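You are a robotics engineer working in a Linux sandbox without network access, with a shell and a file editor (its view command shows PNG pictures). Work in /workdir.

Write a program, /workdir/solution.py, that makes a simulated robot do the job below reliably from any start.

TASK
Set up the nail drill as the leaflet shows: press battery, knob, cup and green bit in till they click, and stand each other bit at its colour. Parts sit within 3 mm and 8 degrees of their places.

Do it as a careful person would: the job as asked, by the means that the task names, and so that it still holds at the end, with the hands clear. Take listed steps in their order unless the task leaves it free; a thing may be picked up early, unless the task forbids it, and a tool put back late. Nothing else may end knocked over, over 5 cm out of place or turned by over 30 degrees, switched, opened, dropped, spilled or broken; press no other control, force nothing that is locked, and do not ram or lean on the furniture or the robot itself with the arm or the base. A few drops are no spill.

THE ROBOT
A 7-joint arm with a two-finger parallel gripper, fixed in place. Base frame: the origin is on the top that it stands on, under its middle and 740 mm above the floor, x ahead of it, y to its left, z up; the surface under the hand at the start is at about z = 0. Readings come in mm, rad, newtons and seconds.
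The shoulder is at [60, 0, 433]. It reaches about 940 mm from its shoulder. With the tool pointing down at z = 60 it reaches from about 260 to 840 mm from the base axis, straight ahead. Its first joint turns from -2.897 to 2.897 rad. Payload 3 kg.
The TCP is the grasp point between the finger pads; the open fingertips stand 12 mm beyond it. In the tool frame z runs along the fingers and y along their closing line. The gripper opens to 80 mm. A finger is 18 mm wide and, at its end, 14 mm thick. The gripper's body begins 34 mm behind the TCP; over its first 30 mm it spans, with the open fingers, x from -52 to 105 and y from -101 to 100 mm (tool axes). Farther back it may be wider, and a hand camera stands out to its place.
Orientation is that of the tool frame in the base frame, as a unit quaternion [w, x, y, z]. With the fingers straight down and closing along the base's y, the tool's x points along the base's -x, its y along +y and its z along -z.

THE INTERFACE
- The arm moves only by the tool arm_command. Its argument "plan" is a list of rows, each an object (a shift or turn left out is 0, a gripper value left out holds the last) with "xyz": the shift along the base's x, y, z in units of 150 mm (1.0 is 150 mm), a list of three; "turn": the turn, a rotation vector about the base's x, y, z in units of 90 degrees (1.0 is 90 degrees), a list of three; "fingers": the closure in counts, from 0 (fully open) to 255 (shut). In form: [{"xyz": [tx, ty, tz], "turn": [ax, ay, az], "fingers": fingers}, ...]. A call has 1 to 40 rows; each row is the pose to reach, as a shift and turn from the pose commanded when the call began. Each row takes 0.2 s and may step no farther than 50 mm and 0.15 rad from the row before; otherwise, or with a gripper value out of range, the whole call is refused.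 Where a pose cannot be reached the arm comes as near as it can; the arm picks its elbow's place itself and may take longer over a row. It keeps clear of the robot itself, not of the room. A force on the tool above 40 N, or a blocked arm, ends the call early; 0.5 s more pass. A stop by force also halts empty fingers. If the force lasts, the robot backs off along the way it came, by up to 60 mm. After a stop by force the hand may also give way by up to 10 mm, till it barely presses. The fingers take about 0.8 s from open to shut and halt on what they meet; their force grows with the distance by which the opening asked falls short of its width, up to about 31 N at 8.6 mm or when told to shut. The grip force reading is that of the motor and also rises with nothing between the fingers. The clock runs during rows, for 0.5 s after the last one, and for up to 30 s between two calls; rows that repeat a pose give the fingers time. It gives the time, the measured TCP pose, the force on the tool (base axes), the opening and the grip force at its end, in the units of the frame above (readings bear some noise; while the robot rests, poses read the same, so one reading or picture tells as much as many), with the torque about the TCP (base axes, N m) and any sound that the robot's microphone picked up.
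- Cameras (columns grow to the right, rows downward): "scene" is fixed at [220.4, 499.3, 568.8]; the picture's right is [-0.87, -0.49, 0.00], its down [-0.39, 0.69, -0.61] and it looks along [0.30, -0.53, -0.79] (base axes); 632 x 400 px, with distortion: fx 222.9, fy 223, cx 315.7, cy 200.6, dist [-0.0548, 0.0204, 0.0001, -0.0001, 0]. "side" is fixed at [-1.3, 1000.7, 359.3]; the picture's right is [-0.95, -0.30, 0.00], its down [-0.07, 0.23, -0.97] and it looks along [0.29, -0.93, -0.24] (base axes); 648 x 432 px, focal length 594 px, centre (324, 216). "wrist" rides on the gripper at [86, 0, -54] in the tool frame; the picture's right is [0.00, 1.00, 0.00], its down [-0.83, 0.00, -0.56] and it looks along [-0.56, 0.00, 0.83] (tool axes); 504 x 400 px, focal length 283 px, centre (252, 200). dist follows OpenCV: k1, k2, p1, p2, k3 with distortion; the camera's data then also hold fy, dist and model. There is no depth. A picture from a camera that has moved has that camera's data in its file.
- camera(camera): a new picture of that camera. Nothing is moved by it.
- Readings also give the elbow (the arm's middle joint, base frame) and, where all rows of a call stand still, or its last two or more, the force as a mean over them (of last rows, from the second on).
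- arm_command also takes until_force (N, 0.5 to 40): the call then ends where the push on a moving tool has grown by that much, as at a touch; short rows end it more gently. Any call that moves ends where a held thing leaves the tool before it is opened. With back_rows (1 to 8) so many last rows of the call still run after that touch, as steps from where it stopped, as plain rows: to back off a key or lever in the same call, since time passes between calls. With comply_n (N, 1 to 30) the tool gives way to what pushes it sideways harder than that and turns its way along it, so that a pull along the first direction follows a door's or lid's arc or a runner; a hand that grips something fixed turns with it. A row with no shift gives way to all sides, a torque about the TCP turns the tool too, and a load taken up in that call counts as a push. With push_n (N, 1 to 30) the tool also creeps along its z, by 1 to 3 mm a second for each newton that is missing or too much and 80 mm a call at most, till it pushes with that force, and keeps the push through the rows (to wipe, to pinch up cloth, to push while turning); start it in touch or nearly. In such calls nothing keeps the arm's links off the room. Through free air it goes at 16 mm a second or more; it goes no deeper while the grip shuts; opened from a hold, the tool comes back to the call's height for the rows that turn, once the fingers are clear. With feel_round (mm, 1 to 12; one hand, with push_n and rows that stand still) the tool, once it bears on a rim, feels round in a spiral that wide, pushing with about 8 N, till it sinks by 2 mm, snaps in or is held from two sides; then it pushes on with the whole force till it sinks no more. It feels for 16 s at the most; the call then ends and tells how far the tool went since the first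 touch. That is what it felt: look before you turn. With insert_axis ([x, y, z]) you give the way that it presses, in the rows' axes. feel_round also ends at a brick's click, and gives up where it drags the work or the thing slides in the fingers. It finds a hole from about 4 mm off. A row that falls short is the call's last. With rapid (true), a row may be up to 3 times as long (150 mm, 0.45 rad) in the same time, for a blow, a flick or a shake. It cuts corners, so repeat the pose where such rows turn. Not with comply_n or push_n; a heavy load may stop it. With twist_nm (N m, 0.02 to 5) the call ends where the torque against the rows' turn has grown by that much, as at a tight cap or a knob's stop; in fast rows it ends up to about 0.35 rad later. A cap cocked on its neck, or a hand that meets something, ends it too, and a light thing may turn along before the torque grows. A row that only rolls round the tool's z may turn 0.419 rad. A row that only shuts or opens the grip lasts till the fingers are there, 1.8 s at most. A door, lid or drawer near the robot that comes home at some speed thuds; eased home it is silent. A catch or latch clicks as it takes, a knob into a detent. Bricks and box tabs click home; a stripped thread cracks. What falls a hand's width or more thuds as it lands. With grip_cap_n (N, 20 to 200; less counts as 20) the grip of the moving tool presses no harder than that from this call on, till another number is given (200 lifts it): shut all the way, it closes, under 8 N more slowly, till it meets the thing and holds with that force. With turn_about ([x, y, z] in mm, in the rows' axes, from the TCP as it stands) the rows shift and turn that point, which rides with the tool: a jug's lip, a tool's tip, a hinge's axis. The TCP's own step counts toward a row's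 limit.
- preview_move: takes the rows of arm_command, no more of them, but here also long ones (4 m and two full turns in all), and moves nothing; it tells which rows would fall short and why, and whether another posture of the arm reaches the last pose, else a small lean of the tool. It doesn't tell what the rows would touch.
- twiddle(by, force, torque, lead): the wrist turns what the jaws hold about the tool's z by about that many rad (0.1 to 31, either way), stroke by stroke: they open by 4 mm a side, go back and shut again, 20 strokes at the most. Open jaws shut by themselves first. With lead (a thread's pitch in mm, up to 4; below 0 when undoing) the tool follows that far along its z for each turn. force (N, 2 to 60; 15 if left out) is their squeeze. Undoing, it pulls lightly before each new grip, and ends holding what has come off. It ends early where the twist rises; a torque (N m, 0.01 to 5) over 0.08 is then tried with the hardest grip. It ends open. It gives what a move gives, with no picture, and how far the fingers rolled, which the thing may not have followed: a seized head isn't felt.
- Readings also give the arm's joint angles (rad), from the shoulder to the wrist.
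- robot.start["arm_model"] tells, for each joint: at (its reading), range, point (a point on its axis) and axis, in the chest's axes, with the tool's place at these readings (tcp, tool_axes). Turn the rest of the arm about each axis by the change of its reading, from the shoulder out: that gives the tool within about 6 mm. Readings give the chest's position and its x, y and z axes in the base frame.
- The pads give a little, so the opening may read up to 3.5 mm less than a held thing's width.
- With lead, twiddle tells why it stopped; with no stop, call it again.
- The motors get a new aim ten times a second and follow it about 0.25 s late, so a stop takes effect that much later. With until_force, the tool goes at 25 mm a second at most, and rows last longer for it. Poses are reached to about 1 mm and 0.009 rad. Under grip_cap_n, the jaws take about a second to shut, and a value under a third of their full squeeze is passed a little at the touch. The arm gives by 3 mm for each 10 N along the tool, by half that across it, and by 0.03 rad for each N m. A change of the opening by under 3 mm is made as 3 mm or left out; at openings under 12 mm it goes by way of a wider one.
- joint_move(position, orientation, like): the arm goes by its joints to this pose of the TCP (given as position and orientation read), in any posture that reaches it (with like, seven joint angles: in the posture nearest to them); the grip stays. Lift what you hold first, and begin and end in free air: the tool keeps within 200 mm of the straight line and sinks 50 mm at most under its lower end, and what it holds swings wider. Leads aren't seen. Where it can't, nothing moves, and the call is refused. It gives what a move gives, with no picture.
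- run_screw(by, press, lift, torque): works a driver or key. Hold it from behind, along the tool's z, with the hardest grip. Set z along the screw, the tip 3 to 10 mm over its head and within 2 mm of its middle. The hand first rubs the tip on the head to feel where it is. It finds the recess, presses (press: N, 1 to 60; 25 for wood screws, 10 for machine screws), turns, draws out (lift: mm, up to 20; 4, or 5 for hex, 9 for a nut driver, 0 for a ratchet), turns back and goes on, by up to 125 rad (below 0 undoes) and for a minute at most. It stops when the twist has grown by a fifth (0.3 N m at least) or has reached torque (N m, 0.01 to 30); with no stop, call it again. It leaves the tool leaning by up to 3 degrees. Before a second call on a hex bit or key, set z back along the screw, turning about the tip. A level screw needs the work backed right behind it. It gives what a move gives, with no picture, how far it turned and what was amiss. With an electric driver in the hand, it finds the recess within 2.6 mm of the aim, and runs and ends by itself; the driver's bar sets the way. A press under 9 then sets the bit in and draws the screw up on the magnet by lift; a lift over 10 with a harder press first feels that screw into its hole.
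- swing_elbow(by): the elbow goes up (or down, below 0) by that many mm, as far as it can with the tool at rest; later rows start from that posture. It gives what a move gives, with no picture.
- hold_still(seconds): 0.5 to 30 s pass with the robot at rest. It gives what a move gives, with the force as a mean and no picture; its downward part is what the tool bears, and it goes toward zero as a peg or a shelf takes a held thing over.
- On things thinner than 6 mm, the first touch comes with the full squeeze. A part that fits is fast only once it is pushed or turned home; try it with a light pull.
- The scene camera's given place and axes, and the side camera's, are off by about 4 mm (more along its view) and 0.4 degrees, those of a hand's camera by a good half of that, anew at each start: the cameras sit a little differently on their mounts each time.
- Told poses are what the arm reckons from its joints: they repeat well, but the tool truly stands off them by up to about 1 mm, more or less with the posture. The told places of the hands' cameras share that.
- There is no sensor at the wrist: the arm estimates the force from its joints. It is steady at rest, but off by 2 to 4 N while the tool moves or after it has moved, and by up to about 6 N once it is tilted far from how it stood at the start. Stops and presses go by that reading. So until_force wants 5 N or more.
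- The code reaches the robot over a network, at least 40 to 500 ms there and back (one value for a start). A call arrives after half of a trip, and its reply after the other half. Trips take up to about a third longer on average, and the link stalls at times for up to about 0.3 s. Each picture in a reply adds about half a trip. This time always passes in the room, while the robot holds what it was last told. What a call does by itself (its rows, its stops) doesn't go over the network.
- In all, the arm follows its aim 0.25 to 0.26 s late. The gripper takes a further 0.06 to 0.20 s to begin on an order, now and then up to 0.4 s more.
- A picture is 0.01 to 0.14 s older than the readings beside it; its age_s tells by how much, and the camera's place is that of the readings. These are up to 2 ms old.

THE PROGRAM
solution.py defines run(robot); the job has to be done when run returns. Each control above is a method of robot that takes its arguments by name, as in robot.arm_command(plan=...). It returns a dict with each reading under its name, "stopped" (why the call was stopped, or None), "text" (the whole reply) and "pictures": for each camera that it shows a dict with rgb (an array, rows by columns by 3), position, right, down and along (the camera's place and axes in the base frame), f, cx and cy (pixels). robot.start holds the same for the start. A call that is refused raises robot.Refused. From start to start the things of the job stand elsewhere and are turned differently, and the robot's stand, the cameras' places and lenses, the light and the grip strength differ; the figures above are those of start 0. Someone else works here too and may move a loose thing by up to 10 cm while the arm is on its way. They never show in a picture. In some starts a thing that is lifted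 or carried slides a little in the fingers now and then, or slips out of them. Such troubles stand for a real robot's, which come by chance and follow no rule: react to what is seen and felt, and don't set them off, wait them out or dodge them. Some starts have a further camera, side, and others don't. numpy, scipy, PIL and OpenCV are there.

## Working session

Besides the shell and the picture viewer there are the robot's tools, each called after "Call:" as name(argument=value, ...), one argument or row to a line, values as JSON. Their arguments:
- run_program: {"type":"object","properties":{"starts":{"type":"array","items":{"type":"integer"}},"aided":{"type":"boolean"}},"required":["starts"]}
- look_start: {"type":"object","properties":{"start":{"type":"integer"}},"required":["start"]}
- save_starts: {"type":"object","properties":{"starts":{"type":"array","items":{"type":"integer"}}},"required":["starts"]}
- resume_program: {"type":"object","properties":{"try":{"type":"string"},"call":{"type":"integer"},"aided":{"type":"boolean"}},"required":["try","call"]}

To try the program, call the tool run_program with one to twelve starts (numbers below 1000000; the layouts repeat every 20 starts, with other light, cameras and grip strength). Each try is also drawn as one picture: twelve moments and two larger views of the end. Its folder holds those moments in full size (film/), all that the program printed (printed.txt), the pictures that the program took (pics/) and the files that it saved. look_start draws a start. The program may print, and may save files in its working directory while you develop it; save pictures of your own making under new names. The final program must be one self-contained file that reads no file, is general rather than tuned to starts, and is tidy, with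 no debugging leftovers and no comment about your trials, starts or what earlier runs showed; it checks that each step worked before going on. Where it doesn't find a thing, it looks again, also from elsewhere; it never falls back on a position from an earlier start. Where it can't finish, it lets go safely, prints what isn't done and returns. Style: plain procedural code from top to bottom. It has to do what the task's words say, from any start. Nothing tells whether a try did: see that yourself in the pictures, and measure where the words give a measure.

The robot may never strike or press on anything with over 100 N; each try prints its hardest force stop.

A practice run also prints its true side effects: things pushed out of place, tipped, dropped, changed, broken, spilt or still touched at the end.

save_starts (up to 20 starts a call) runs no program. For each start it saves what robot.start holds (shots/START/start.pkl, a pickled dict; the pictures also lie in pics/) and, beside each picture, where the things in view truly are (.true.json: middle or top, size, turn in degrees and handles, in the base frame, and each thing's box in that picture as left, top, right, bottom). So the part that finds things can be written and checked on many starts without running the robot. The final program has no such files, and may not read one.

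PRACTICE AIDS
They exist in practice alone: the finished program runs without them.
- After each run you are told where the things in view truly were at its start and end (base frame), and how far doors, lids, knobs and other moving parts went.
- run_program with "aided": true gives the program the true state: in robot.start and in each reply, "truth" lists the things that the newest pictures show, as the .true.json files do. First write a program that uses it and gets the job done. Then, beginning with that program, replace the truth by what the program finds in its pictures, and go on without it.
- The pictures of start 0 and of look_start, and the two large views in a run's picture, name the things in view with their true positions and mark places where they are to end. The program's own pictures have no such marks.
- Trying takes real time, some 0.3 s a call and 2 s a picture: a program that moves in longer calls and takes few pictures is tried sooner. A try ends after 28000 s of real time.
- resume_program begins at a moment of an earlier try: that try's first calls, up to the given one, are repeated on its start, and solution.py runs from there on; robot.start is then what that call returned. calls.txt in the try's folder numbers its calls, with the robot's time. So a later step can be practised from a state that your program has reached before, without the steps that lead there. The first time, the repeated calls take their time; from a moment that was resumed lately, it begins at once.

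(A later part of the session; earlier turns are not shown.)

```bash
cd /workdir && ls && wc -l src/*.py solution.py && diff -r src /tmp/src_049 && echo same && cat dev/t14b.py && cat dev/build.sh
```

```text
__pycache__
dev
out
pics
runs
shots
solution.py
src
start0
    72 src/a_head.py
   191 src/b_arm.py
   120 src/c_parts.py
   201 src/d_move.py
   232 src/e_see.py
   217 src/f_find.py
   252 src/g_look.py
   258 src/h_plan.py
   361 src/i_job.py
  1904 solution.py
  3808 total
same
from lib import *
L=listing('/workdir/runs/050_start423'); V={k:pic_view(f,80) for k,_,t,f in L if k<54}
n=next(i for i in range(1,12) if V[i]['told'][0][2]<420)
views=[V[k] for k in range(1,n)]
balance_colours(views); state['mat']=mat_edges(views); state['walls']=walls_round_mat(); state['seated']=[]
for m in MARKS: things[m]=search_large(m,views)
calibrate([V[k] for k in range(n,n+6)])
for m in set(MARKS)-{'dock'}: things[m]=fit(m,things[m],views,(5,5,.2,.01,.01,2))[0]
pickle.dump((dict(things),{k:x for k,x in state.items() if k not in('robot',)}),open('/workdir/out/world423.pkl','wb'))
c=np.array([414,542,21.]); print(n,{m:p[0] for m,p in things.items()})
F=search_part('cup',views); print([(round(m,1),middle_of('cup',p).round(),p[1][:,2],floating('cup',p)) for m,p in F[:3]])
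ks=[k for k in range(n+6,48) if in_picture(V[k],project(V[k],c),40) and np.linalg.norm(eye_of(V[k])[0]-c)<260]; print(ks)
vs=[V[n+8],V[n+9]]
G=search_part('cup',vs,2,[F[0][1]]); print([(round(m,1),middle_of('cup',p).round(),p[1][:,2],floating('cup',p)) for m,p in G[:3]])
p=G[0][1]; mid=SHAPES['cup'][0]['middle']; q=compose(p,(2*mid,turn(X*np.pi)))
ims=[]
for h in (p,q):
    h,rows=fit('cup',h,vs,(2,2,2,3,3,3),(3,2,2)); print(h[1][:,2],merit(rows),support(rows).mean(),floating('cup',h))
    ims+=[draw(v,[('cup',h)],2,70) for v in vs+[V[45],V[46]]]
show(ims,4)
#!/bin/bash
cd /workdir
if [ "$1" = final ]; then cat src/*.py > solution.py; else cat src/*.py dev/x_debug.py > solution.py; fi
python -m py_compile solution.py && wc -l solution.py
```

View /workdir/out/a.png

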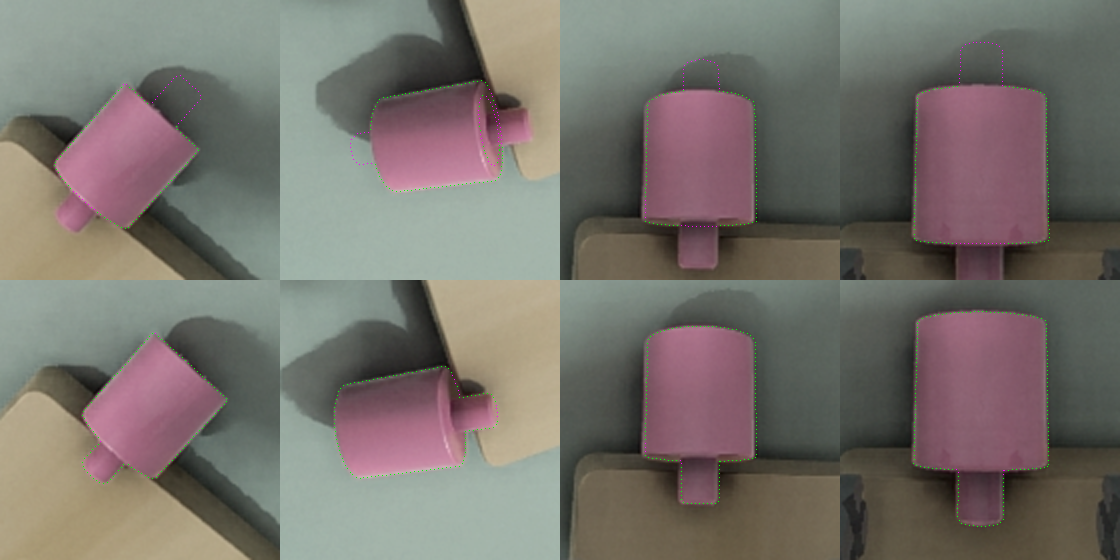

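```bash
cd /workdir && cat src/a_head.py src/c_parts.py src/e_see.py
```

```text
"""Set up the nail drill: battery, knob, cup, handpiece, green bit, then the other bits.

Lengths are in mm. A pose is a pair (position, rotation matrix) in the base frame.
"""
import cv2
import numpy as np
from scipy.spatial import ConvexHull
from scipy.spatial.transform import Rotation

X, Y, Z = np.eye(3)

# What the program knows at the moment: its state (see run) and the poses of the things that it has found.
state = {}
things = {}
dice = np.random.default_rng(0)


class Failed(Exception):
    """A step did not work."""


# ---------------------------------------------------------------- geometry

def unit(v):
    v = np.asarray(v, float)
    return v / (np.linalg.norm(v, axis=-1, keepdims=True) + 1e-12)


def turn(vector):
    return Rotation.from_rotvec(vector).as_matrix()


def turn_between(start, end):
    return Rotation.from_matrix(end @ start.T).as_rotvec()


def heading(angle):
    return np.stack([np.cos(angle), np.sin(angle), 0 * angle], -1)


def frame(z, x=X):
    """The rotation with this z axis whose x axis is nearest to x."""
    z = unit(z)
    if abs(unit(x) @ z) > 0.9999:
        x = np.roll(z, 1)
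    x = unit(x - z * (x @ z))
    return np.stack([x, np.cross(z, x), z], 1)


def angle_between(a, b):
    return np.degrees(np.arccos(np.clip(unit(a) @ unit(b), -1, 1)))


def compose(a, b):
    return a[0] + a[1] @ b[0], a[1] @ b[1]


def inverse(pose):
    return -pose[1].T @ pose[0], pose[1].T


def apply(pose, points):
    return np.asarray(points, float) @ pose[1].T + pose[0]


def shifted(pose, shift):
    return pose[0] + shift, pose[1]


def grid(*axes):
    return np.stack(np.meshgrid(*axes, indexing='ij'), -1).reshape(-1, len(axes))



# ---------------------------------------------------------------- the things and their shapes

def piece(colour, points):
    """A convex piece of a thing: its colour, its corners, the planes that bound it and a ball that holds it."""
    hull = ConvexHull(points)
    middle = (hull.min_bound + hull.max_bound) / 2
    return dict(colour=colour, corners=hull.points[hull.vertices], planes=np.unique(hull.equations.round(4), axis=0),
                middle=middle, radius=np.linalg.norm(hull.points - middle, axis=1).max())


def lathe(colour, *outline, at=(0, 0)):
    """A round piece from its outline of (z, radius) pairs."""
    circle = heading(np.linspace(0, 2 * np.pi, 32, endpoint=False))
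    return piece(colour, np.vstack([circle * radius + (*at, z) for z, radius in outline]))


def slab(colour, length, width, low, high, corner, at=(0, 0)):
    """A box with rounded upright edges."""
    arcs = heading(np.linspace(0, 2 * np.pi, 24, endpoint=False) + np.pi / 24)
    rim = arcs * corner + np.sign(arcs) * (length / 2 - corner, width / 2 - corner, 0)
    return piece(colour, np.vstack([rim + (*at, low), rim + (*at, high)]))


def bit(colour, *head):
    return [lathe(colour, *head), lathe('metal', (0, 1.1), (0.6, 1.55), (26, 1.55))]


RINGS = {'yellow': (-48, -36), 'blue': (-16, -36), 'red': (16, -36), 'black': (48, -36)}
BITS = ('green', *RINGS)
BOARDS = ('first board', 'second board')
LEAFLET_UP = np.array([0.5, 0, 0.866])
BOARD = [slab('wood', 170, 240, -20, 0, 5)]

# The first piece of a part is the one it is known by. A part's origin is at the end that goes in, its z runs
# to the other end. The origin of the dock and of a board is in its top, the leaflet's in its lower edge.
SHAPES = {
    'dock': [slab('white', 170, 110, -38, -0.2, 12.5), lathe('pink', (0, 15.5), (0.1, 15.5), at=(56, 22))]
    + [lathe(colour, (0, 8.85), (0.1, 8.85), at=at) for colour, at in RINGS.items()],
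    'leaflet': [piece('white', grid([0, 3], [-210, 210], [0, 305]) @ np.array([X, Y, LEAFLET_UP]))],
    'first board': BOARD,
    'second board': BOARD,
    'battery': [slab('black', 34.6, 20.6, 0.3, 57.4, 1)]
    + [piece('pink', grid([-16, 16], [10.3 * side, 10.4 * side], [48.5, 54.5])) for side in (1, -1)],
    'knob': [lathe('grey', (18.1, 13.2), (18.2, 13.2)), lathe('metal', (15.7, 14.9), (18.1, 13.2)),
             lathe('metal', (0, 14.9), (15.7, 14.9))],
    'cup': [lathe('pink', (12.3, 14.8), (43.8, 14.8)), lathe('pink', (0, 4.2), (1, 5), (12.3, 5)),
            lathe('hollow', (43.8, 10.5), (43.9, 10.5))],
    'handpiece': [lathe('orange', (0, 9), (1, 10), (61.4, 10)), lathe('black', (61.4, 10), (68, 8.5)),
                  lathe('black', (68, 8.5), (93.3, 7.5)), lathe('metal', (93.3, 7.5), (109.7, 5.8))],
    'green': bit('green', (26, 4.9), (38, 4.9), (44, 3.7), (49, 1.2)),
    'black': bit('black', (26, 2.7), (30, 5.6), (35, 6.4), (41, 5.1), (44, 2)),
    'red': bit('red', (26, 3.45), (43.5, 5.2), (47, 2.9)),
    'blue': bit('blue', (26, 6), (30, 6), (48, 2.5)),
    'yellow': bit('yellow', (26, 4.95), (45.6, 4.95))}

# In the leaflet's order. grip: the height on the part to hold it at; seat: where its origin belongs on the dock
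# (on the handpiece, for the green bit); depth: how far it goes in there; sunk: how far it goes into a board;
# play: how far beside its way in it may come down and still find it.
PARTS = {
    'battery': dict(grip=48, seat=(-56, 22, -26), depth=26, sunk=0, play=1.5, clicks=True),
    'knob': dict(grip=11, seat=(0, 20, 0), depth=11, sunk=0, play=1.2, clicks=True),
    'cup': dict(grip=33, seat=(56, 22, -12), depth=12, sunk=12, play=1.5, clicks=True),
    'handpiece': dict(grip=80, seat=(56, 22, 4), depth=28, sunk=16, play=1.5, clicks=False),
    'green': dict(grip=36, seat=(0, 0, 94), depth=16, sunk=15, play=1.2, clicks=True),
    'black': dict(grip=35.5, seat=(*RINGS['black'], -18), depth=18, sunk=15, play=2, clicks=False),
    'red': dict(grip=41, seat=(*RINGS['red'], -18), depth=18, sunk=15, play=2, clicks=False),
    'blue': dict(grip=33, seat=(*RINGS['blue'], -18), depth=18, sunk=15, play=2, clicks=False),
    'yellow': dict(grip=37, seat=(*RINGS['yellow'], -18), depth=18, sunk=15, play=2, clicks=False)}


def corners_of(name):
    return np.vstack([each['corners'] for each in SHAPES[name]])


def size_of(name):
    return np.ptp(corners_of(name), axis=0)


def middle_of(name, pose):
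    corners = corners_of(name)
    return apply(pose, (corners.min(0) + corners.max(0)) / 2)


def base_of(name):
    return 'handpiece' if name == 'green' else 'dock'


def seat_of(name):
    return compose(things[base_of(name)], upright(*PARTS[name]['seat']))


def blocks_of(name, pose):
    """The obstacles that a thing makes."""
    if name == 'leaflet':
        return [block(compose(pose, (LEAFLET_UP * 152 + (87, 0, -50), frame(LEAFLET_UP))), (204, 424, 310))]
    blocks = []
    for each in SHAPES[name]:
        size = np.ptp(each['corners'], axis=0)
        if size.min() > 1:
            rounded = name in PARTS and name != 'battery'
            blocks.append(block((apply(pose, each['middle']), pose[1]), np.maximum(size, (5, 5, 0)), rounded))
    if name == 'dock':
        blocks.append(block(compose(pose, upright(0, 20, 5.5)), (6, 6, 11), True))
    return blocks


def fixed_blocks():
    return [TABLE] + STAND + state['walls']


def loose_blocks(*but):
    poses = [*things.items(), *((name, seat_of(name)) for name in state['doubted'] if base_of(name) in things)]
    return [each for name, pose in poses if name not in but for each in blocks_of(name, pose)]


def obstacles(*but):
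    """All that the hand has to keep clear of."""
    return fixed_blocks() + loose_blocks(*but)


# ---------------------------------------------------------------- seeing

# Hue, its leeway, and the saturations at which the colour begins to count and counts in full.
HUES = {'red': (358, 10, 0.38, 0.55), 'pink': (346, 24, 0.15, 0.26), 'orange': (22, 10, 0.26, 0.36),
        'yellow': (51, 12, 0.42, 0.6), 'green': (135, 30, 0.3, 0.5), 'blue': (232, 22, 0.25, 0.45),
        'wood': (43, 17, 0.12, 0.2)}


def ramp(value, none, full):
    return np.clip((value - none) / (full - none), 0, 1)


def light_level(image):
    """For each pixel, how bright the brighter things around it are."""
    value = cv2.medianBlur(image.max(2), 5)
    return cv2.GaussianBlur(cv2.dilate(value, np.ones((35, 35))), (0, 0), 10) + 0.01


def snapshot():
    """A picture of the hand's camera, with what is needed to measure in it."""
    picture = state['robot'].camera(camera='wrist')['pictures']['wrist']
    image = np.asarray(picture['rgb'], np.float32) / 255
    axes = Rotation.from_matrix(np.array([picture['right'], picture['down'], picture['along']]).T).as_matrix()
    return dict(image=image, level=light_level(image), told=(np.array(picture['position'], float), axes),
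                focal=picture['f'], centre=np.array([picture['cx'], picture['cy']]) - 0.5, gap=gap(),
                held={state['held']: compose(tool(), state['hold'])} if state['held'] else {})


def eye_of(view):
    return compose(view['told'], state['mount'])


def project(view, points):
    local = apply(inverse(eye_of(view)), points)
    return view['focal'] * local[..., :2] / np.maximum(local[..., 2:], 1) + view['centre']


def rays(view, pixels):
    local = (np.asarray(pixels, float) - view['centre']) / view['focal']
    return unit(np.concatenate([local, np.ones_like(local[..., :1])], -1)) @ eye_of(view)[1].T


def in_picture(view, pixels, border=3):
    return ((pixels > border) & (pixels < np.array(view['image'].shape[1::-1]) - 1 - border)).all(-1)


def sample(image, pixels):
    return cv2.remap(image, pixels.astype(np.float32), None, cv2.INTER_LINEAR, borderMode=cv2.BORDER_REPLICATE)


def likeness(colour, rgb, level):
    """How much, from 0 to 1, the pixels of an image look like a colour."""
    rgb = rgb * state['balance'] + np.float32(0.004)
    hue, saturation, value = cv2.split(cv2.cvtColor(rgb, cv2.COLOR_RGB2HSV))
    if colour in HUES:
        middle, leeway, none, full = HUES[colour]
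        like = ramp(abs((hue - middle + 180) % 360 - 180), 1.3 * leeway, 0.7 * leeway) * ramp(saturation, none, full)
        if colour in ('wood', 'pink'):
            like *= np.maximum(ramp(saturation, 0.58, 0.46), ramp(abs(hue - 330), 20, 14))
        return like * ramp(value, 0.04, 0.08)
    if colour == 'black':
        return ramp(value / level, 0.68, 0.45) * ramp(saturation, 0.55, 0.4)
    green = np.log(rgb[..., 1] ** 2 / (rgb[..., 0] * rgb[..., 2]))
    if colour == 'mat':
        return ramp(green, 0.09, 0.15) * ramp(abs(hue - 150), 85, 65) * ramp(saturation, 0.4, 0.3)
    return ramp(green, 0.18, 0.11) * ramp(saturation, 0.22, 0.14) * ramp(value / level, 0.25, 0.4)


def picture_likeness(view, colour):
    return likeness(colour, cv2.GaussianBlur(view['image'], (0, 0), 0.8), view['level'])


FINGER = [piece('black', grid([-9, 9], [0, 14], [-5, TIP])),
          piece('metal', np.vstack([grid([-9, 9], [9, 14], [-2, TIP]), grid([-11, 11], [17, 28], [-24])])),
          piece('metal', np.vstack([grid([-11, 11], [17, 28], [-24]), grid([-12, 12], [0, 30], [-34])]))]
PLATE = piece('black', grid([-173, 173], [-173, 173], [-15, 15]))


def solids(view, *but):
    """What may stand in a view's way: (pose, piece, margin)."""
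    hand = compose(eye_of(view), inverse(CAMERA))
    found = [(compose(hand, (Y * side * view['gap'] / 2, np.diag([side, side, 1.0]))), each, 0.7)
             for side in (1, -1) for each in FINGER]
    found.append((STAND[0][:2], PLATE, 3))
    return found + [(pose, each, 1 if name in PARTS else -1.2)
                    for name, pose in {**things, **view['held']}.items() if name not in but for each in SHAPES[name]]


def hidden(view, points, solids_):
    """Which points the camera cannot see because of these solids."""
    eye, blocked = eye_of(view)[0], np.zeros(len(points), bool)
    directions = unit(points - eye)
    for pose, each, margin in solids_:
        middle = apply(pose, each['middle']) - eye
        aside = (middle @ middle) - np.maximum(directions @ middle, 0) ** 2
        near = np.flatnonzero(~blocked & (aside < (each['radius'] + 3) ** 2))
        if len(near):
            normals = each['planes'][:, :3] @ pose[1].T
            outside = normals @ (eye - pose[0]) + each['planes'][:, 3] - margin
            closing = (eye - points[near]) @ normals.T + 1e-9
            share = outside / closing
            enters = np.where(closing > 0, share, 0).max(1)
            blocked[near] = (enters < np.where(closing < 0, share, 1).min(1)) & (enters < 0.999)
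    return blocked


def outline(name, pose, view, others):
    """The visible outline of a thing: for each piece its colour, points, their pixels and outward normals."""
    found = []
    for each in SHAPES[name]:
        corners = apply(pose, each['corners'])
        edge_on = np.ptp(each['corners'][:, 2]) < 1 and abs(unit(corners[0] - eye_of(view)[0]) @ pose[1][:, 2]) < 0.12
        if edge_on or (apply(inverse(eye_of(view)), corners)[:, 2] < 10).any():
            continue
        pixels = project(view, corners)
        hull = cv2.convexHull(pixels.astype(np.float32), returnPoints=False)[:, 0]
        hull = np.r_[hull, hull[0]]
        sides = np.diff(pixels[hull], axis=0)
        along = np.r_[0, np.cumsum(np.linalg.norm(sides, axis=1))]
        marks = np.arange(0.5, along[-1], max(2, along[-1] / 160))
        points = np.stack([np.interp(marks, along, corners[hull, k]) for k in range(3)], 1)
        normals = unit(sides[np.searchsorted(along, marks) - 1, ::-1] * (1, -1))
        pixels = project(view, points)
        own = [(pose, other, -0.05) for other in SHAPES[name] if other is not each]
        keep = in_picture(view, pixels) & (points[:, 2] > -3) & ~hidden(view, points, others + own)
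        for beside, near in ((2, others + own), (-2, others)):
            alike = [(at, other, max(margin, 0)) for at, other, margin in near if other['colour'] == each['colour']]
            keep &= ~hidden(view, eye_of(view)[0] + 3000 * rays(view, pixels + beside * normals), alike)
        if keep.any():
            found.append((each['colour'], points[keep], pixels[keep], normals[keep]))
    return found


def nearest_edges(view, colour, pixels, normals, reach, deep=False):
    """How far along each normal a colour ends in the picture, and how clearly (0 to 1).

    A deep colour also ends at a shadow that is less dark.
    """
    steps = np.arange(-reach - 4.5, reach + 2.6, 0.5)
    line = pixels[:, None] + normals[:, None] * steps[:, None]
    rgb = sum(sample(view['image'], line + side * (normals[:, None, ::-1] * (1, -1))) for side in (-1, 0, 1)) / 3
    change = np.linalg.norm(rgb[:, 4:] - rgb[:, :-4], axis=2)
    before, here, after = change[:, 6:-4], change[:, 7:-3], change[:, 8:-2]
    clearness = ramp(here / (rgb[:, 9:-5].mean(2) + 0.1), 0.05, 0.3) * (here >= np.maximum(before, after))
    if colour in ('metal', 'hollow'):
        clearness *= 0.6
    else:
        like = likeness(colour, rgb, sample(view['level'], pixels[:, None]))
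        if colour == 'grey':
            own = sample(view['image'], (0.8 * pixels + 0.2 * pixels.mean(0))[:, None])
            like *= ramp(np.linalg.norm(rgb - own, axis=2) / (np.linalg.norm(own, axis=2) + 0.1), 0.12, 0.05)
        beyond = like[:, 13:-1]
        if deep:
            beyond = beyond * ramp(rgb[:, 13:-1].max(2) / (rgb[:, 5:-9].max(2) + 0.01), 2.0, 1.4)
        clearness *= np.maximum(like[:, 5:-9], 0.8 * like[:, :-14]) * (1 - 0.8 * beyond)
    preference = clearness * here ** 0.3 * np.exp(-0.5 * (steps[9:-5] / reach) ** 2)
    best = np.arange(len(pixels)), preference.argmax(1)
    nudge = (after[best] - before[best]) / (4 * here[best] - 2 * before[best] - 2 * after[best] + 1e-6)
    return steps[9:-5][best[1]] + 0.5 * np.clip(nudge, -0.5, 0.5), clearness[best]


def measure(name, pose, view, others, reach):
    """Compares a thing's outline with a picture.

    Gives rows of: the point (3), the pixels gained per mm that it moves (3), the pixels that are missing,
    how clear the edge is and the weight that the row deserves among its likes.
    """
    rows = [np.zeros((0, 9))]
    for colour, points, pixels, normals in outline(name, pose, view, others):
        missing, clearness = nearest_edges(view, colour, pixels, normals, reach, name == 'black')
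        slant = -(normals * (pixels - view['centre'])).sum(1)
        depth = apply(inverse(eye_of(view)), points)[:, 2:]
        gain = np.c_[normals * view['focal'], slant] @ eye_of(view)[1].T / depth
        rows.append(np.c_[points, gain, missing, clearness, (normals @ normals.T > 0.9).sum(1) ** -0.6])
    return np.vstack(rows)


def firmness(rows, missing, reach):
    """The weights of measured rows in a fit, with little say for those that disagree."""
    return rows[:, 7] * rows[:, 8] / (1 + (missing / (0.25 * reach)) ** 2) / (0.2 * reach) ** 2


def support(rows):
    """For each measured row, how well the picture bears the outline out."""
    return rows[:, 7] * np.exp(-0.5 * (rows[:, 6] / 1.2) ** 2)


def fit(name, pose, views, leeway, reaches=(6, 4, 2.5, 2, 2), axes=np.eye(3), pivot=None):
    """Lays a thing's shape over its outline in some views.

    leeway: how far it may shift (mm) and turn (degrees) along and about the axes. Gives the pose and its rows.
    """
    pivot = SHAPES[name][0]['middle'] if pivot is None else pivot
    stiffness = np.diag(np.r_[leeway[:3], np.radians(leeway[3:]), 0.3] ** -2.0)
    others = [solids(view, name) for view in views]
    start, change = pose, np.zeros(7)
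    for reach in reaches:
        rows = np.vstack([measure(name, pose, view, rest, reach) for view, rest in zip(views, others)])
        levers = np.cross(rows[:, :3] - apply(pose, pivot), rows[:, 3:6])
        slopes = np.c_[rows[:, 3:6] @ axes, levers @ axes, np.ones(len(rows))]
        wanted = rows[:, 6] + slopes[:, :6] @ change[:6]
        for ease in (3, 1.5, 1):
            weighted = slopes.T * firmness(rows, (wanted - slopes @ change) / ease, reach)
            change = np.linalg.solve(weighted @ slopes + stiffness, weighted @ wanted)
        rotation = turn(axes @ change[3:6]) @ start[1]
        pose = apply(start, pivot) + axes @ change[:3] - rotation @ pivot, rotation
    rows[:, 6] = wanted - slopes @ change
    return pose, rows


def calibrate(views):
    """Finds how the camera truly sits on the hand, and the dock's pose with it, from views of the dock."""
    stiffness = np.diag(np.array([2, 2, 4, 0.004, 0.004, 0.004, 20, 20, 0.5, 0.2]) ** -2.0)
    start, change, state['mount'] = things['dock'], np.zeros(10), upright(0, 0, 0)
    for reach in (9, 7, 5, 3, 2, 2):
        rows, slopes = [], []
        for view in views:
            own = measure('dock', things['dock'], view, solids(view, 'dock'), reach)
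            own = own[own[:, 2] > things['dock'][0][2] - 1]
            (eye, axes), points, gain = eye_of(view), own[:, :3], own[:, 3:6]
            rows.append(own)
            slopes.append(np.c_[-gain @ axes, np.cross(eye - points, gain) @ axes,
                                gain, np.cross(points - things['dock'][0], gain)[:, 2]])
        rows, slopes = np.vstack(rows), np.vstack(slopes)
        wanted = rows[:, 6] + slopes @ change
        for ease in (3, 1.5, 1):
            weighted = slopes.T * firmness(rows, (wanted - slopes @ change) / ease, reach) / 4
            change = np.linalg.solve(weighted @ slopes + stiffness, weighted @ wanted)
        state['mount'] = change[:3], turn(change[3:6])
        things['dock'] = start[0] + change[6:9], turn(Z * change[9]) @ start[1]
```

```bash
cd /workdir && cat src/f_find.py src/g_look.py
```

```text
# ---------------------------------------------------------------- finding things in pictures

CELL = 4.0
PLAN_X, PLAN_Y = np.arange(-500, 1000, CELL), np.arange(-900, 1000, CELL)


def around(length, width):
    """Points on the outline of a rectangle."""
    points = grid(np.linspace(-1, 1, 5), np.linspace(-1, 1, 7))
    return points[abs(points).max(1) == 1] * (length / 2, width / 2)


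# What tells the large things from above: the height of their origin, then (colour, height, places, weight).
BOARD_MARKS = 20, [('wood', 20, around(152, 222), 1), ('wood', 20, around(80, 110), 0.5),
                   ('mat', 0, around(200, 270), 1)]
MARKS = {
    'leaflet': (0, [('mat', 0, grid([-14], np.linspace(-200, 200, 11)), 1), ('mat', 0, grid([0], [-228, 228]), 1.5)]
                + [('white', z, grid([z * 0.577], np.linspace(-200, 200, 9)), 1) for z in (12, 80, 160)]),
    'dock': (40, [('white', 40, around(150, 96), 0.4), ('mat', 0, around(220, 160), 0.3), ('pink', 40, [(56, 22)], 4)]
             + [(colour, 40, [at], 4) for colour, at in RINGS.items()]),
    'first board': BOARD_MARKS,
    'second board': BOARD_MARKS}


def balance_colours(views):
    """Sets the white balance by the pale green mat."""
    logs = np.log(np.vstack([cv2.blur(view['image'], (5, 5))[::4, ::4].reshape(-1, 3) for view in views]) + 0.004)
    tints = (logs - logs[:, 1:2])[(abs(logs[:, 0] - logs[:, 2]) < 0.25) & (logs[:, 1] > -1.5)]
    green = -tints.sum(1)
    mat = np.median(tints[green > np.percentile(green, 70)], 0)
    for _ in range(8):
        mat = tints[np.linalg.norm(tints - mat, axis=1) < 0.04].mean(0)
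    state['balance'] = (np.exp(-mat) * (0.87, 1, 0.93)).astype(np.float32)


def uncovered(view, solids_):
    """A mask of the pixels that show none of these solids."""
    mask = np.ones(view['image'].shape[:2], np.float32)
    for pose, each, _ in solids_:
        corners = apply(pose, each['corners'])
        if (apply(inverse(eye_of(view)), corners)[:, 2] > 10).any():
            cv2.fillConvexPoly(mask, cv2.convexHull(np.clip(project(view, corners), -2e4, 2e4).astype(np.int32)), 0)
    return cv2.erode(mask, np.ones((5, 5)))


def from_above(views, colour, height):
    """A map of a level: from 1 where the views show this colour to -1 where they show another; 0 where unseen."""
    points = grid(PLAN_X, PLAN_Y, [height]).reshape(len(PLAN_X), -1, 3)
    total, count = 0, 0.01
    for view in views:
        pixels = np.clip(project(view, points), -9, 9999)
        seen = in_picture(view, pixels) * sample(uncovered(view, solids(view, *things)), pixels)
        total, count = total + seen * (2 * sample(picture_likeness(view, colour), pixels) - 1), count + seen
    return (total / count).astype(np.float32)


def mat_edges(views):
    """The edges of as much of the mat as the views show: their outward directions and distances."""
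    mat = cv2.erode((from_above(views, 'mat', 0) > 0.6).astype(np.uint8), np.ones((7, 7)))
    _, labels, stats, _ = cv2.connectedComponentsWithStats(mat)
    cells = np.argwhere((mat > 0) & (stats[labels, cv2.CC_STAT_AREA] > 300))
    if len(cells) < 3:
        raise Failed('the mat was not found')
    corners = cv2.convexHull((cells * CELL + (PLAN_X[0], PLAN_Y[0])).astype(np.float32))
    edges = ConvexHull(cv2.approxPolyDP(corners, 12, True)[:, 0]).equations
    return edges[:, :2], -edges[:, 2]


def inside_mat(points):
    """How far points lie within the mat's edges."""
    outward, distances = state['mat']
    return (distances - points[..., :2] @ outward.T).min(-1)


def walls_round_mat():
    """Walls along the mat's edges, but for those beside the robot."""
    return [block((np.r_[outward * (distance + 505), 0], frame(Z, np.r_[outward, 0])), (1000, 4000, 4000))
            for outward, distance in zip(*state['mat']) if distance - outward @ SHOULDER[:2] > 300]


def merit(rows):
    """How strongly pictures speak for a pose: borne out outline counts for it, the rest against it."""
    return (support(rows) - 0.22).sum()


def balanced_merit(rows):
    """Like merit, but the long sides of an outline count for little more than its ends."""
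    return 4 * (support(rows) - 0.22) @ rows[:, 8]


def is_there(rows):
    return len(rows) > 12 and support(rows).mean() > 0.3


def search_large(name, views):
    """The likeliest pose of the leaflet, the dock or a board."""
    height, marks = MARKS[name]
    maps = [cv2.GaussianBlur(cv2.dilate(from_above(views, colour, z), np.ones((3 if len(places) == 1 else 1,) * 2)),
                             (0, 0), 0.7) for colour, z, places, _ in marks]
    cells = grid(PLAN_X, PLAN_Y, [10])
    taken = inside_mat(cells) < 45
    for other in list(MARKS)[:list(MARKS).index(name)]:
        taken |= distance_to(blocks_of(other, things[other])[0], cells) < 45
    best = -np.inf, None
    for yaw in np.arange(0, 2 * np.pi, 0.06):
        score = -1000 * taken.reshape(maps[0].shape).astype(np.float32)
        for level, (_, _, places, weight) in zip(maps, marks):
            for shift in np.rint(np.asarray(places) @ turn(Z * yaw)[:2, :2].T / CELL).astype(int):
                score += weight * np.roll(level, -shift, (0, 1))
        if score.max() > best[0]:
            i, j = np.unravel_index(score.argmax(), score.shape)
            best = score.max(), upright(PLAN_X[i], PLAN_Y[j], height, yaw)
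    return fit(name, best[1], views, (10, 10, 0.3, 0.01, 0.01, 4), (10, 8, 6, 4, 2, 2))[0]


def spots(name, views, count, deep=False):
    """Places where the views agree on a patch of the part's colour and size; if deep, on one darker than shadows."""
    main = SHAPES[name][0]
    responses, points = [], []
    for view in views:
        others = solids(view, name)
        alike = [solid for solid in others if solid[1]['colour'] == main['colour'] and solid[1] is not PLATE]
        alike += [(things['leaflet'], SHAPES['leaflet'][0], 0)] * ('leaflet' in things) + others[:2 * len(FINGER)]
        like = picture_likeness(view, main['colour']) * uncovered(view, alike)
        if deep:
            like *= ramp(cv2.GaussianBlur(view['image'], (0, 0), 0.8).max(2) / view['level'], 0.7, 0.15)
        size = view['focal'] * np.sort(np.ptp(main['corners'], axis=0))[1] / eye_of(view)[0][2]
        response = cv2.GaussianBlur(like, (0, 0), 0.3 * size) - cv2.GaussianBlur(like, (0, 0), size)
        responses.append(response)
        peaks = np.argwhere((response == cv2.dilate(response, np.ones((int(size) | 1,) * 2))) & (response > 0.08))
        for peak in peaks[np.argsort(-response[tuple(peaks.T)])[:25]]:
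            eye, ray = eye_of(view)[0], rays(view, peak[::-1])
            if ray[2] < -0.3:
                points.append(eye + np.outer((np.arange(4, 90, 3.0) - eye[2]) / ray[2], ray))
    if not points:
        return []
    points = np.vstack(points)
    points = points[inside_mat(points) > -30]
    total, seen_by = np.zeros(len(points)), np.zeros(len(points))
    for view, response in zip(views, responses if len(points) else []):
        pixels = np.clip(project(view, points), -9, 9999)
        seen = in_picture(view, pixels) & ~hidden(view, points, solids(view, name))
        total, seen_by = total + seen * sample(response, pixels[None])[0], seen_by + seen
    scores = total / (seen_by + 0.7) - 0.0005 * abs(points[:, 2] - 35)
    found = []
    while len(found) < count and len(points) and scores.max() > 0.04:
        found.append(points[scores.argmax()])
        scores[np.linalg.norm((points - found[-1]) * (1, 1, 0.4), axis=1) < main['radius'] * 1.2] = 0
    return found


def attitudes(name):
    """The ways that a part may stand or lie."""
    headings = heading(np.arange(12) * np.pi / 6)
    if name == 'battery':
        return [frame(z, x) for level in headings[:6] for z, x in ((Z, level), (level, Z), (level, np.cross(Z, level)))]
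    leaning = [frame(level + Z * rise) for rise in (-0.5, 1) for level in headings[::2]]
    return [np.eye(3), frame(-Z)] + [frame(level) for level in headings] + leaning


def ground_under(points, inset=0):
    """The height of the mat, the board or the dock that lies under each point, by this much within their edges."""
    ground = 0
    for name in ('dock', *BOARDS):
        if name in things:
            over = (abs(apply(inverse(things[name]), points)[..., :2]) < size_of(name)[:2] / 2 - inset).all(-1)
            ground = np.maximum(ground, things[name][0][2] * over)
    return ground


def floating(name, pose):
    """How far a part in this pose would float over what bears it: in a board's hole if it can, and out of it.

    An upright part goes all the way into a hole, one that leans may stick at any depth. One that lies on the mat
    may reach a little under an edge.
    """
    corners = apply(pose, corners_of(name))
    ground = ground_under(corners, 6 * (middle_of(name, pose)[2] < 18))
    lowest = (corners[:, 2] - ground).argmin()
    height, lean = corners[lowest, 2] - ground[lowest], angle_between(pose[1][:, 2], Z)
    sunk = PARTS[name]['sunk'] * (lean < 50 and 0 < ground[lowest] < 30)
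    return np.array([height + (sunk if lean < 10 else np.clip(-height, 0, sunk)), height])


def search_part(name, views, count=9, guesses=(), places=()):
    """The poses of a part that the views speak for, the likeliest first, each with its merit."""
    def worth(found):
        return merit(found[1]) / (1 + (abs(floating(name, found[0])).min() / (0.03 * distance)) ** 2)

    main, candidates, places = SHAPES[name][0], [], [*spots(name, views, count), *places]
    for spot in spots(name, views, (count + 1) // 2, True) if main['colour'] == 'black' else []:
        if all(np.linalg.norm(spot - other) > 8 for other in places):
            places.append(spot)
    groups = [[(spot - rotation @ main['middle'], rotation) for rotation in attitudes(name)] for spot in places]
    groups = [[shifted(pose, -Z * floating(name, pose)[0]) for pose in group] for group in groups]
    for group in [[guess] for guess in guesses] + groups:
        spot = apply(group[0], main['middle'])
        near = [view for view in views if in_picture(view, project(view, spot))]
        if not near:
            continue
        distance = np.mean([np.linalg.norm(eye_of(view)[0] - spot) for view in near])
        coarse = np.clip((1600 + 60 * main['radius']) / distance, 5, 18)
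        tried = [fit(name, pose, near, (8, 8, 3, 10, 10, 15), (coarse, 0.6 * coarse)) for pose in group]
        poses = [pose for pose, _ in sorted(tried, key=worth)[-6:]]
        best = max((fit(name, pose, near, (5, 5, 5, 15, 15, 15), (6, 4, 2, 2)) for pose in poses), key=worth)
        for slide in (-0.5, 0.5):
            pose = compose(best[0], upright(0, 0, slide * main['radius']))
            best = max(best, fit(name, pose, near, (5, 5, 5, 15, 15, 15), (coarse, 6, 4, 2, 2)), key=worth)
        upended = compose(best[0], (2 * main['middle'], turn(X * np.pi)))
        best = max(best, fit(name, upended, near, (2, 2, 2, 3, 3, 3), (3, 2, 2)), key=worth)
        if is_there(best[1]) and abs(floating(name, best[0])).min() < 0.04 * distance:
            candidates.append((worth(best) * support(best[1]).mean(), best[0]))
            if candidates[-1][0] > 30 and len(group) > 1:
                break
    return sorted(candidates, key=lambda each: -each[0])


# ---------------------------------------------------------------- looking about

def camera_pose(eye, along, down):
    """The tool's pose that has its camera at a place, looking one way."""
    return compose((eye, frame(along, np.cross(down, along))), inverse(CAMERA))


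def overview(azimuth, radius=215, height=490, lean=0.33):
    """A picture from high above the mat, in a list that is empty if the arm cannot get there."""
    outward = heading(np.radians(azimuth))
    eye = SHOULDER * (1, 1, 0) + radius * outward + height * Z
    found = easy_postures(camera_pose(eye, lean * outward - Z, outward))
    return [snapshot()] if len(found) and travel(found[strain(found).argmin()]) else []


def first_survey():
    """Pictures of the whole mat. They also tell the colours' balance and where walls may be."""
    views = [view for azimuth in state['azimuths'] for view in overview(azimuth)]
    if not views:
        raise Failed('the arm could not rise to look about')
    balance_colours(views)
    for farther in ((-55, -90, -125), (85, 120)):
        for azimuth in farther:
            state['mat'] = mat_edges(views)
            if inside_mat(SHOULDER + 430 * heading(np.radians(azimuth))) < 0:
                break
            views += overview(azimuth)
            state['azimuths'].append(azimuth)
    state['mat'] = mat_edges(views)
    state['walls'] = walls_round_mat()
    return views


def survey():
    """Pictures of the whole mat, from other places each time."""
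    if not state['walls']:
        return first_survey()
    views = []
    for azimuth in sorted(state['azimuths']):
        views += overview(*dice.uniform((azimuth - 12, 190, 440, 0.1), (azimuth + 12, 290, 500, 0.35)))
    return views


def views_of(point, distance, count, *but, face=Z):
    """Pictures of a place from different sides, past all but these things, and not edge-on to a face."""
    views, blocks, screens = [], obstacles() + [LOW_AIR], obstacles(*but)
    for _ in range(count):
        choices = []
        for _ in range(250):
            sides, farther = heading(dice.uniform(0, 2 * np.pi, 2)), dice.uniform() ** 2
            along = unit(sides[0] * dice.uniform(0.2, 1) - Z)
            eye = point - along * distance * (1 + farther)
            found = easy_postures(camera_pose(eye, along, sides[1]))
            if len(found) and clearance(np.linspace(point - 25 * along, eye, 20)[None], 6, screens)[0] > 0:
                alike = sum(max(0, 1 - angle_between(along, eye_of(view)[1][:, 2]) / 50) for view in views)
                costs = strain(found) + 0.1 * ((found - joints()) ** 2).sum(1) + 6 * alike + 4 * farther
                costs += 25 * max(0.45 - abs(along @ face), 0)
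                choices.append((costs.min(), found[costs.argmin()]))
        for _, posture in sorted(choices, key=lambda each: each[0]):
            if spare_room(posture[None], blocks)[0] > 20 and travel(posture):
                views.append(snapshot())
                break
    if not views:
        raise Failed('the camera could not get near')
    return views


def is_gone(name, views):
    """Whether views show that a thing is no longer where it was."""
    rows = fit(name, things[name], views, (3, 3, 1.5, 2, 2, 2), (10, 6, 3, 2))[1]
    return len(rows) > (25 if name in PARTS else 45) and support(rows).mean() < 0.15


def lose(name):
    """Forgets where a thing is, so that it will be looked for again."""
    things.pop(name)
    state['seated'] = [each for each in state['seated'] if each != name]
    state['lost'] = True
    raise Failed(f'the {name} is not where it was')


def look():
    """A picture that has to agree with what is known of the things in it."""
    view = snapshot()
    for name in things:
        below = unit(middle_of(name, things[name]) - eye_of(view)[0])[2] < -0.2
        if below and name not in state['seated'] and state['alarms'].count(name) < 3 and is_gone(name, [view]):
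            state['alarms'].append(name)
            lose(name)
    return view


def refine(name, views):
    """Improves the pose of a thing from views near by."""
    leeway, pivot = (2, 2, 1, 2, 2, 2), None
    if name in MARKS:
        leeway = 0.7, 0.7, 0.4, 0.01, 0.01, 0.5
    elif name in state['seated']:
        leeway, pivot = (0.4, 0.4, 0.5, 1.5, 1.5, 1), np.zeros(3)
    elif name in ('battery', 'knob') and things[name][1][2, 2] > 0.995:
        leeway = 2, 2, 1, 0.2, 0.2, 2
    pose, rows = fit(name, things[name], views, leeway, pivot=pivot)
    if len(rows) < 12 or support(rows).mean() < 0.2:
        lose(name)
    return pose


def settled(name, pose, views):
    """A part's pose made to agree with how such a part stands or lies."""
    def grounded(rotation):
        turned = apply(pose, middle) - rotation @ middle, rotation
        return shifted(turned, -Z * min(floating(name, turned), key=abs))

    middle = SHAPES[name][0]['middle']
    if abs(floating(name, pose)).min() > 4:
        return pose
    if pose[1][2, 2] > 0.985:
        lean = 2 if name in RINGS else 0.3
        return fit(name, grounded(frame(Z, pose[1][:, 0])), views, (2, 2, 0.2, lean, lean, 3))[0]
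    pose = fit(name, grounded(pose[1]), views, (2, 2, 0.3, 3, 3, 3))[0]
    on_side = lying(name, unit(pose[1][:, 2] * (1, 1, 0)))
    return grounded(on_side if name != 'battery' and angle_between(on_side[:, 2], pose[1][:, 2]) < 4 else pose[1])


def inspect(name, guess):
    """Looks closely at where a part seems to be; true if it is found there or near by."""
    for _ in range(2):
        things[name] = guess
        face = guess[1][:, 1] if name == 'battery' else Z
        views = views_of(middle_of(name, guess), 130 + 0.6 * size_of(name)[2], 2, name, face=face)
        found = search_part(name, views, 2, [guess])
        if found and found[0][0] > 18:
            things[name] = settled(name, found[0][1], views)
            if not any(is_gone(name, [view]) for view in views):
                return True
        found = search_part(name, views[-1:], 2)
        if not found or found[0][0] < 12:
            break
        guess = found[0][1]
    del things[name]
    return False


def count_near(name, pose, others):
    """How many of some poses have a part at about the same place as this one."""
    return sum(np.linalg.norm(middle_of(name, pose) - middle_of(name, other)) < 30 for other in others)


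def leads(name, found, views):
    """Where to look for a part: at its likely places; then, as glare may spoil some views, where single ones suggest.

    The knob's colour does not stand out from the dock's, so it is at last looked for all over that.
    """
    def ranked(candidates):
        vain = [pose for each, pose in state['vain'] if each == name]
        candidates = sorted(candidates, key=lambda each: -each[0] / (1 + count_near(name, each[1], vain)))
        return [pose for _, pose in candidates]

    first = ranked(found)[:3]
    yield from first
    singles = ranked(each for view in views for each in search_part(name, [view], 4))
    yield from [pose for pose in singles if not count_near(name, pose, first)][:2]
    if name == 'knob':
        places = apply(things['dock'], grid(np.linspace(-75, 75, 7), np.linspace(-44, 44, 5), [10]))
        near = views_of(things['dock'][0], 170, 3, 'dock')
        yield from ranked(search_part(name, near, 1, places=places))[:2]


def track_down(name, found, views):
    """Follows the leads to a part till it is found, and keeps in mind those that were in vain."""
    for lead in leads(name, found, views):
        if inspect(name, lead):
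            return
        state['vain'].append((name, lead))


def offset_from_seat(name, views):
    """How far the views show a part to stand over its seat; None if they don't show it there."""
    seat = seat_of(name)
    tried = [fit(name, shifted(seat, Z * rise), views, (0.6, 0.6, 4, 2, 2, 2), (9, 6, 4, 2, 2), pivot=np.zeros(3))
             for rise in (0, 5, 10)]
    pose, rows = max(tried, key=lambda each: merit(each[1]))
    if len(rows) > 12 and support(rows).mean() > 0.2 and angle_between(pose[1][:, 2], seat[1][:, 2]) < 8:
        if np.linalg.norm((pose[0] - seat[0])[:2]) < 2.5:
            return pose[0][2] - seat[0][2]
    return None


def inspect_seat(name):
    """Looks closely at a part's seat; true if the part is in it, if only part of the way."""
    if base_of(name) not in things:
        return False
    offset = offset_from_seat(name, views_of(middle_of(name, seat_of(name)), 150, 2, name, base_of(name)))
    if offset is not None:
        things[name] = shifted(seat_of(name), Z * offset)
    return offset is not None


def move_with_dock():
    for name in PARTS:
        if name in state['seated'] and base_of(name) in things:
            things[name] = seat_of(name)


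def measure_dock():
    """Measures the dock and what sits on it from near by. The first time, this also tells how the camera sits."""
    first = not state['calibrated']
    views = views_of(things['dock'][0], 190, 6 if first else 2, 'dock', *state['seated'])
    if first:
        calibrate(views)
    things['dock'] = refine('dock', views)
    if any(is_gone('dock', [view]) for view in views):
        lose('dock')
    state['calibrated'] = True
    move_with_dock()
    for name in state['seated']:
        if is_gone(name, views):
            lose(name)


def take_stock():
    """Finds all things whose places are not known, or no longer right."""
    state['doubted'] = [name for name in state['brought'] if name not in things and name != state['held']]
    views = survey()
    gone = [name for name in things if is_gone(name, views)]
    for name in set(gone) - set(state['seated']):
        del things[name]
    moved = [name for name in MARKS if name not in things]
    for name in moved:
        things[name] = search_large(name, views)
    move_with_dock()
    guesses = {}
    for name in ('handpiece', 'cup', 'battery', 'knob', 'green', 'red', 'blue', 'yellow', 'black'):
        if name not in things and name != state['held']:
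            guesses[name] = search_part(name, views)
            things.update({name: pose for _, pose in guesses[name][:1]})
    try:
        if 'dock' in moved or set(gone) & set(state['seated']):
            measure_dock()
        for name in set(moved) - {'dock'}:
            things[name] = fit(name, things[name], views, (5, 5, 0.2, 0.01, 0.01, 2))[0]
        for name in list(guesses):
            things.pop(name, None)
            if not (name in state['doubted'] and inspect_seat(name)):
                track_down(name, guesses[name], views)
            del guesses[name]
    finally:
        for name in guesses:
            things.pop(name, None)
    state['lost'], state['doubted'] = False, []
```

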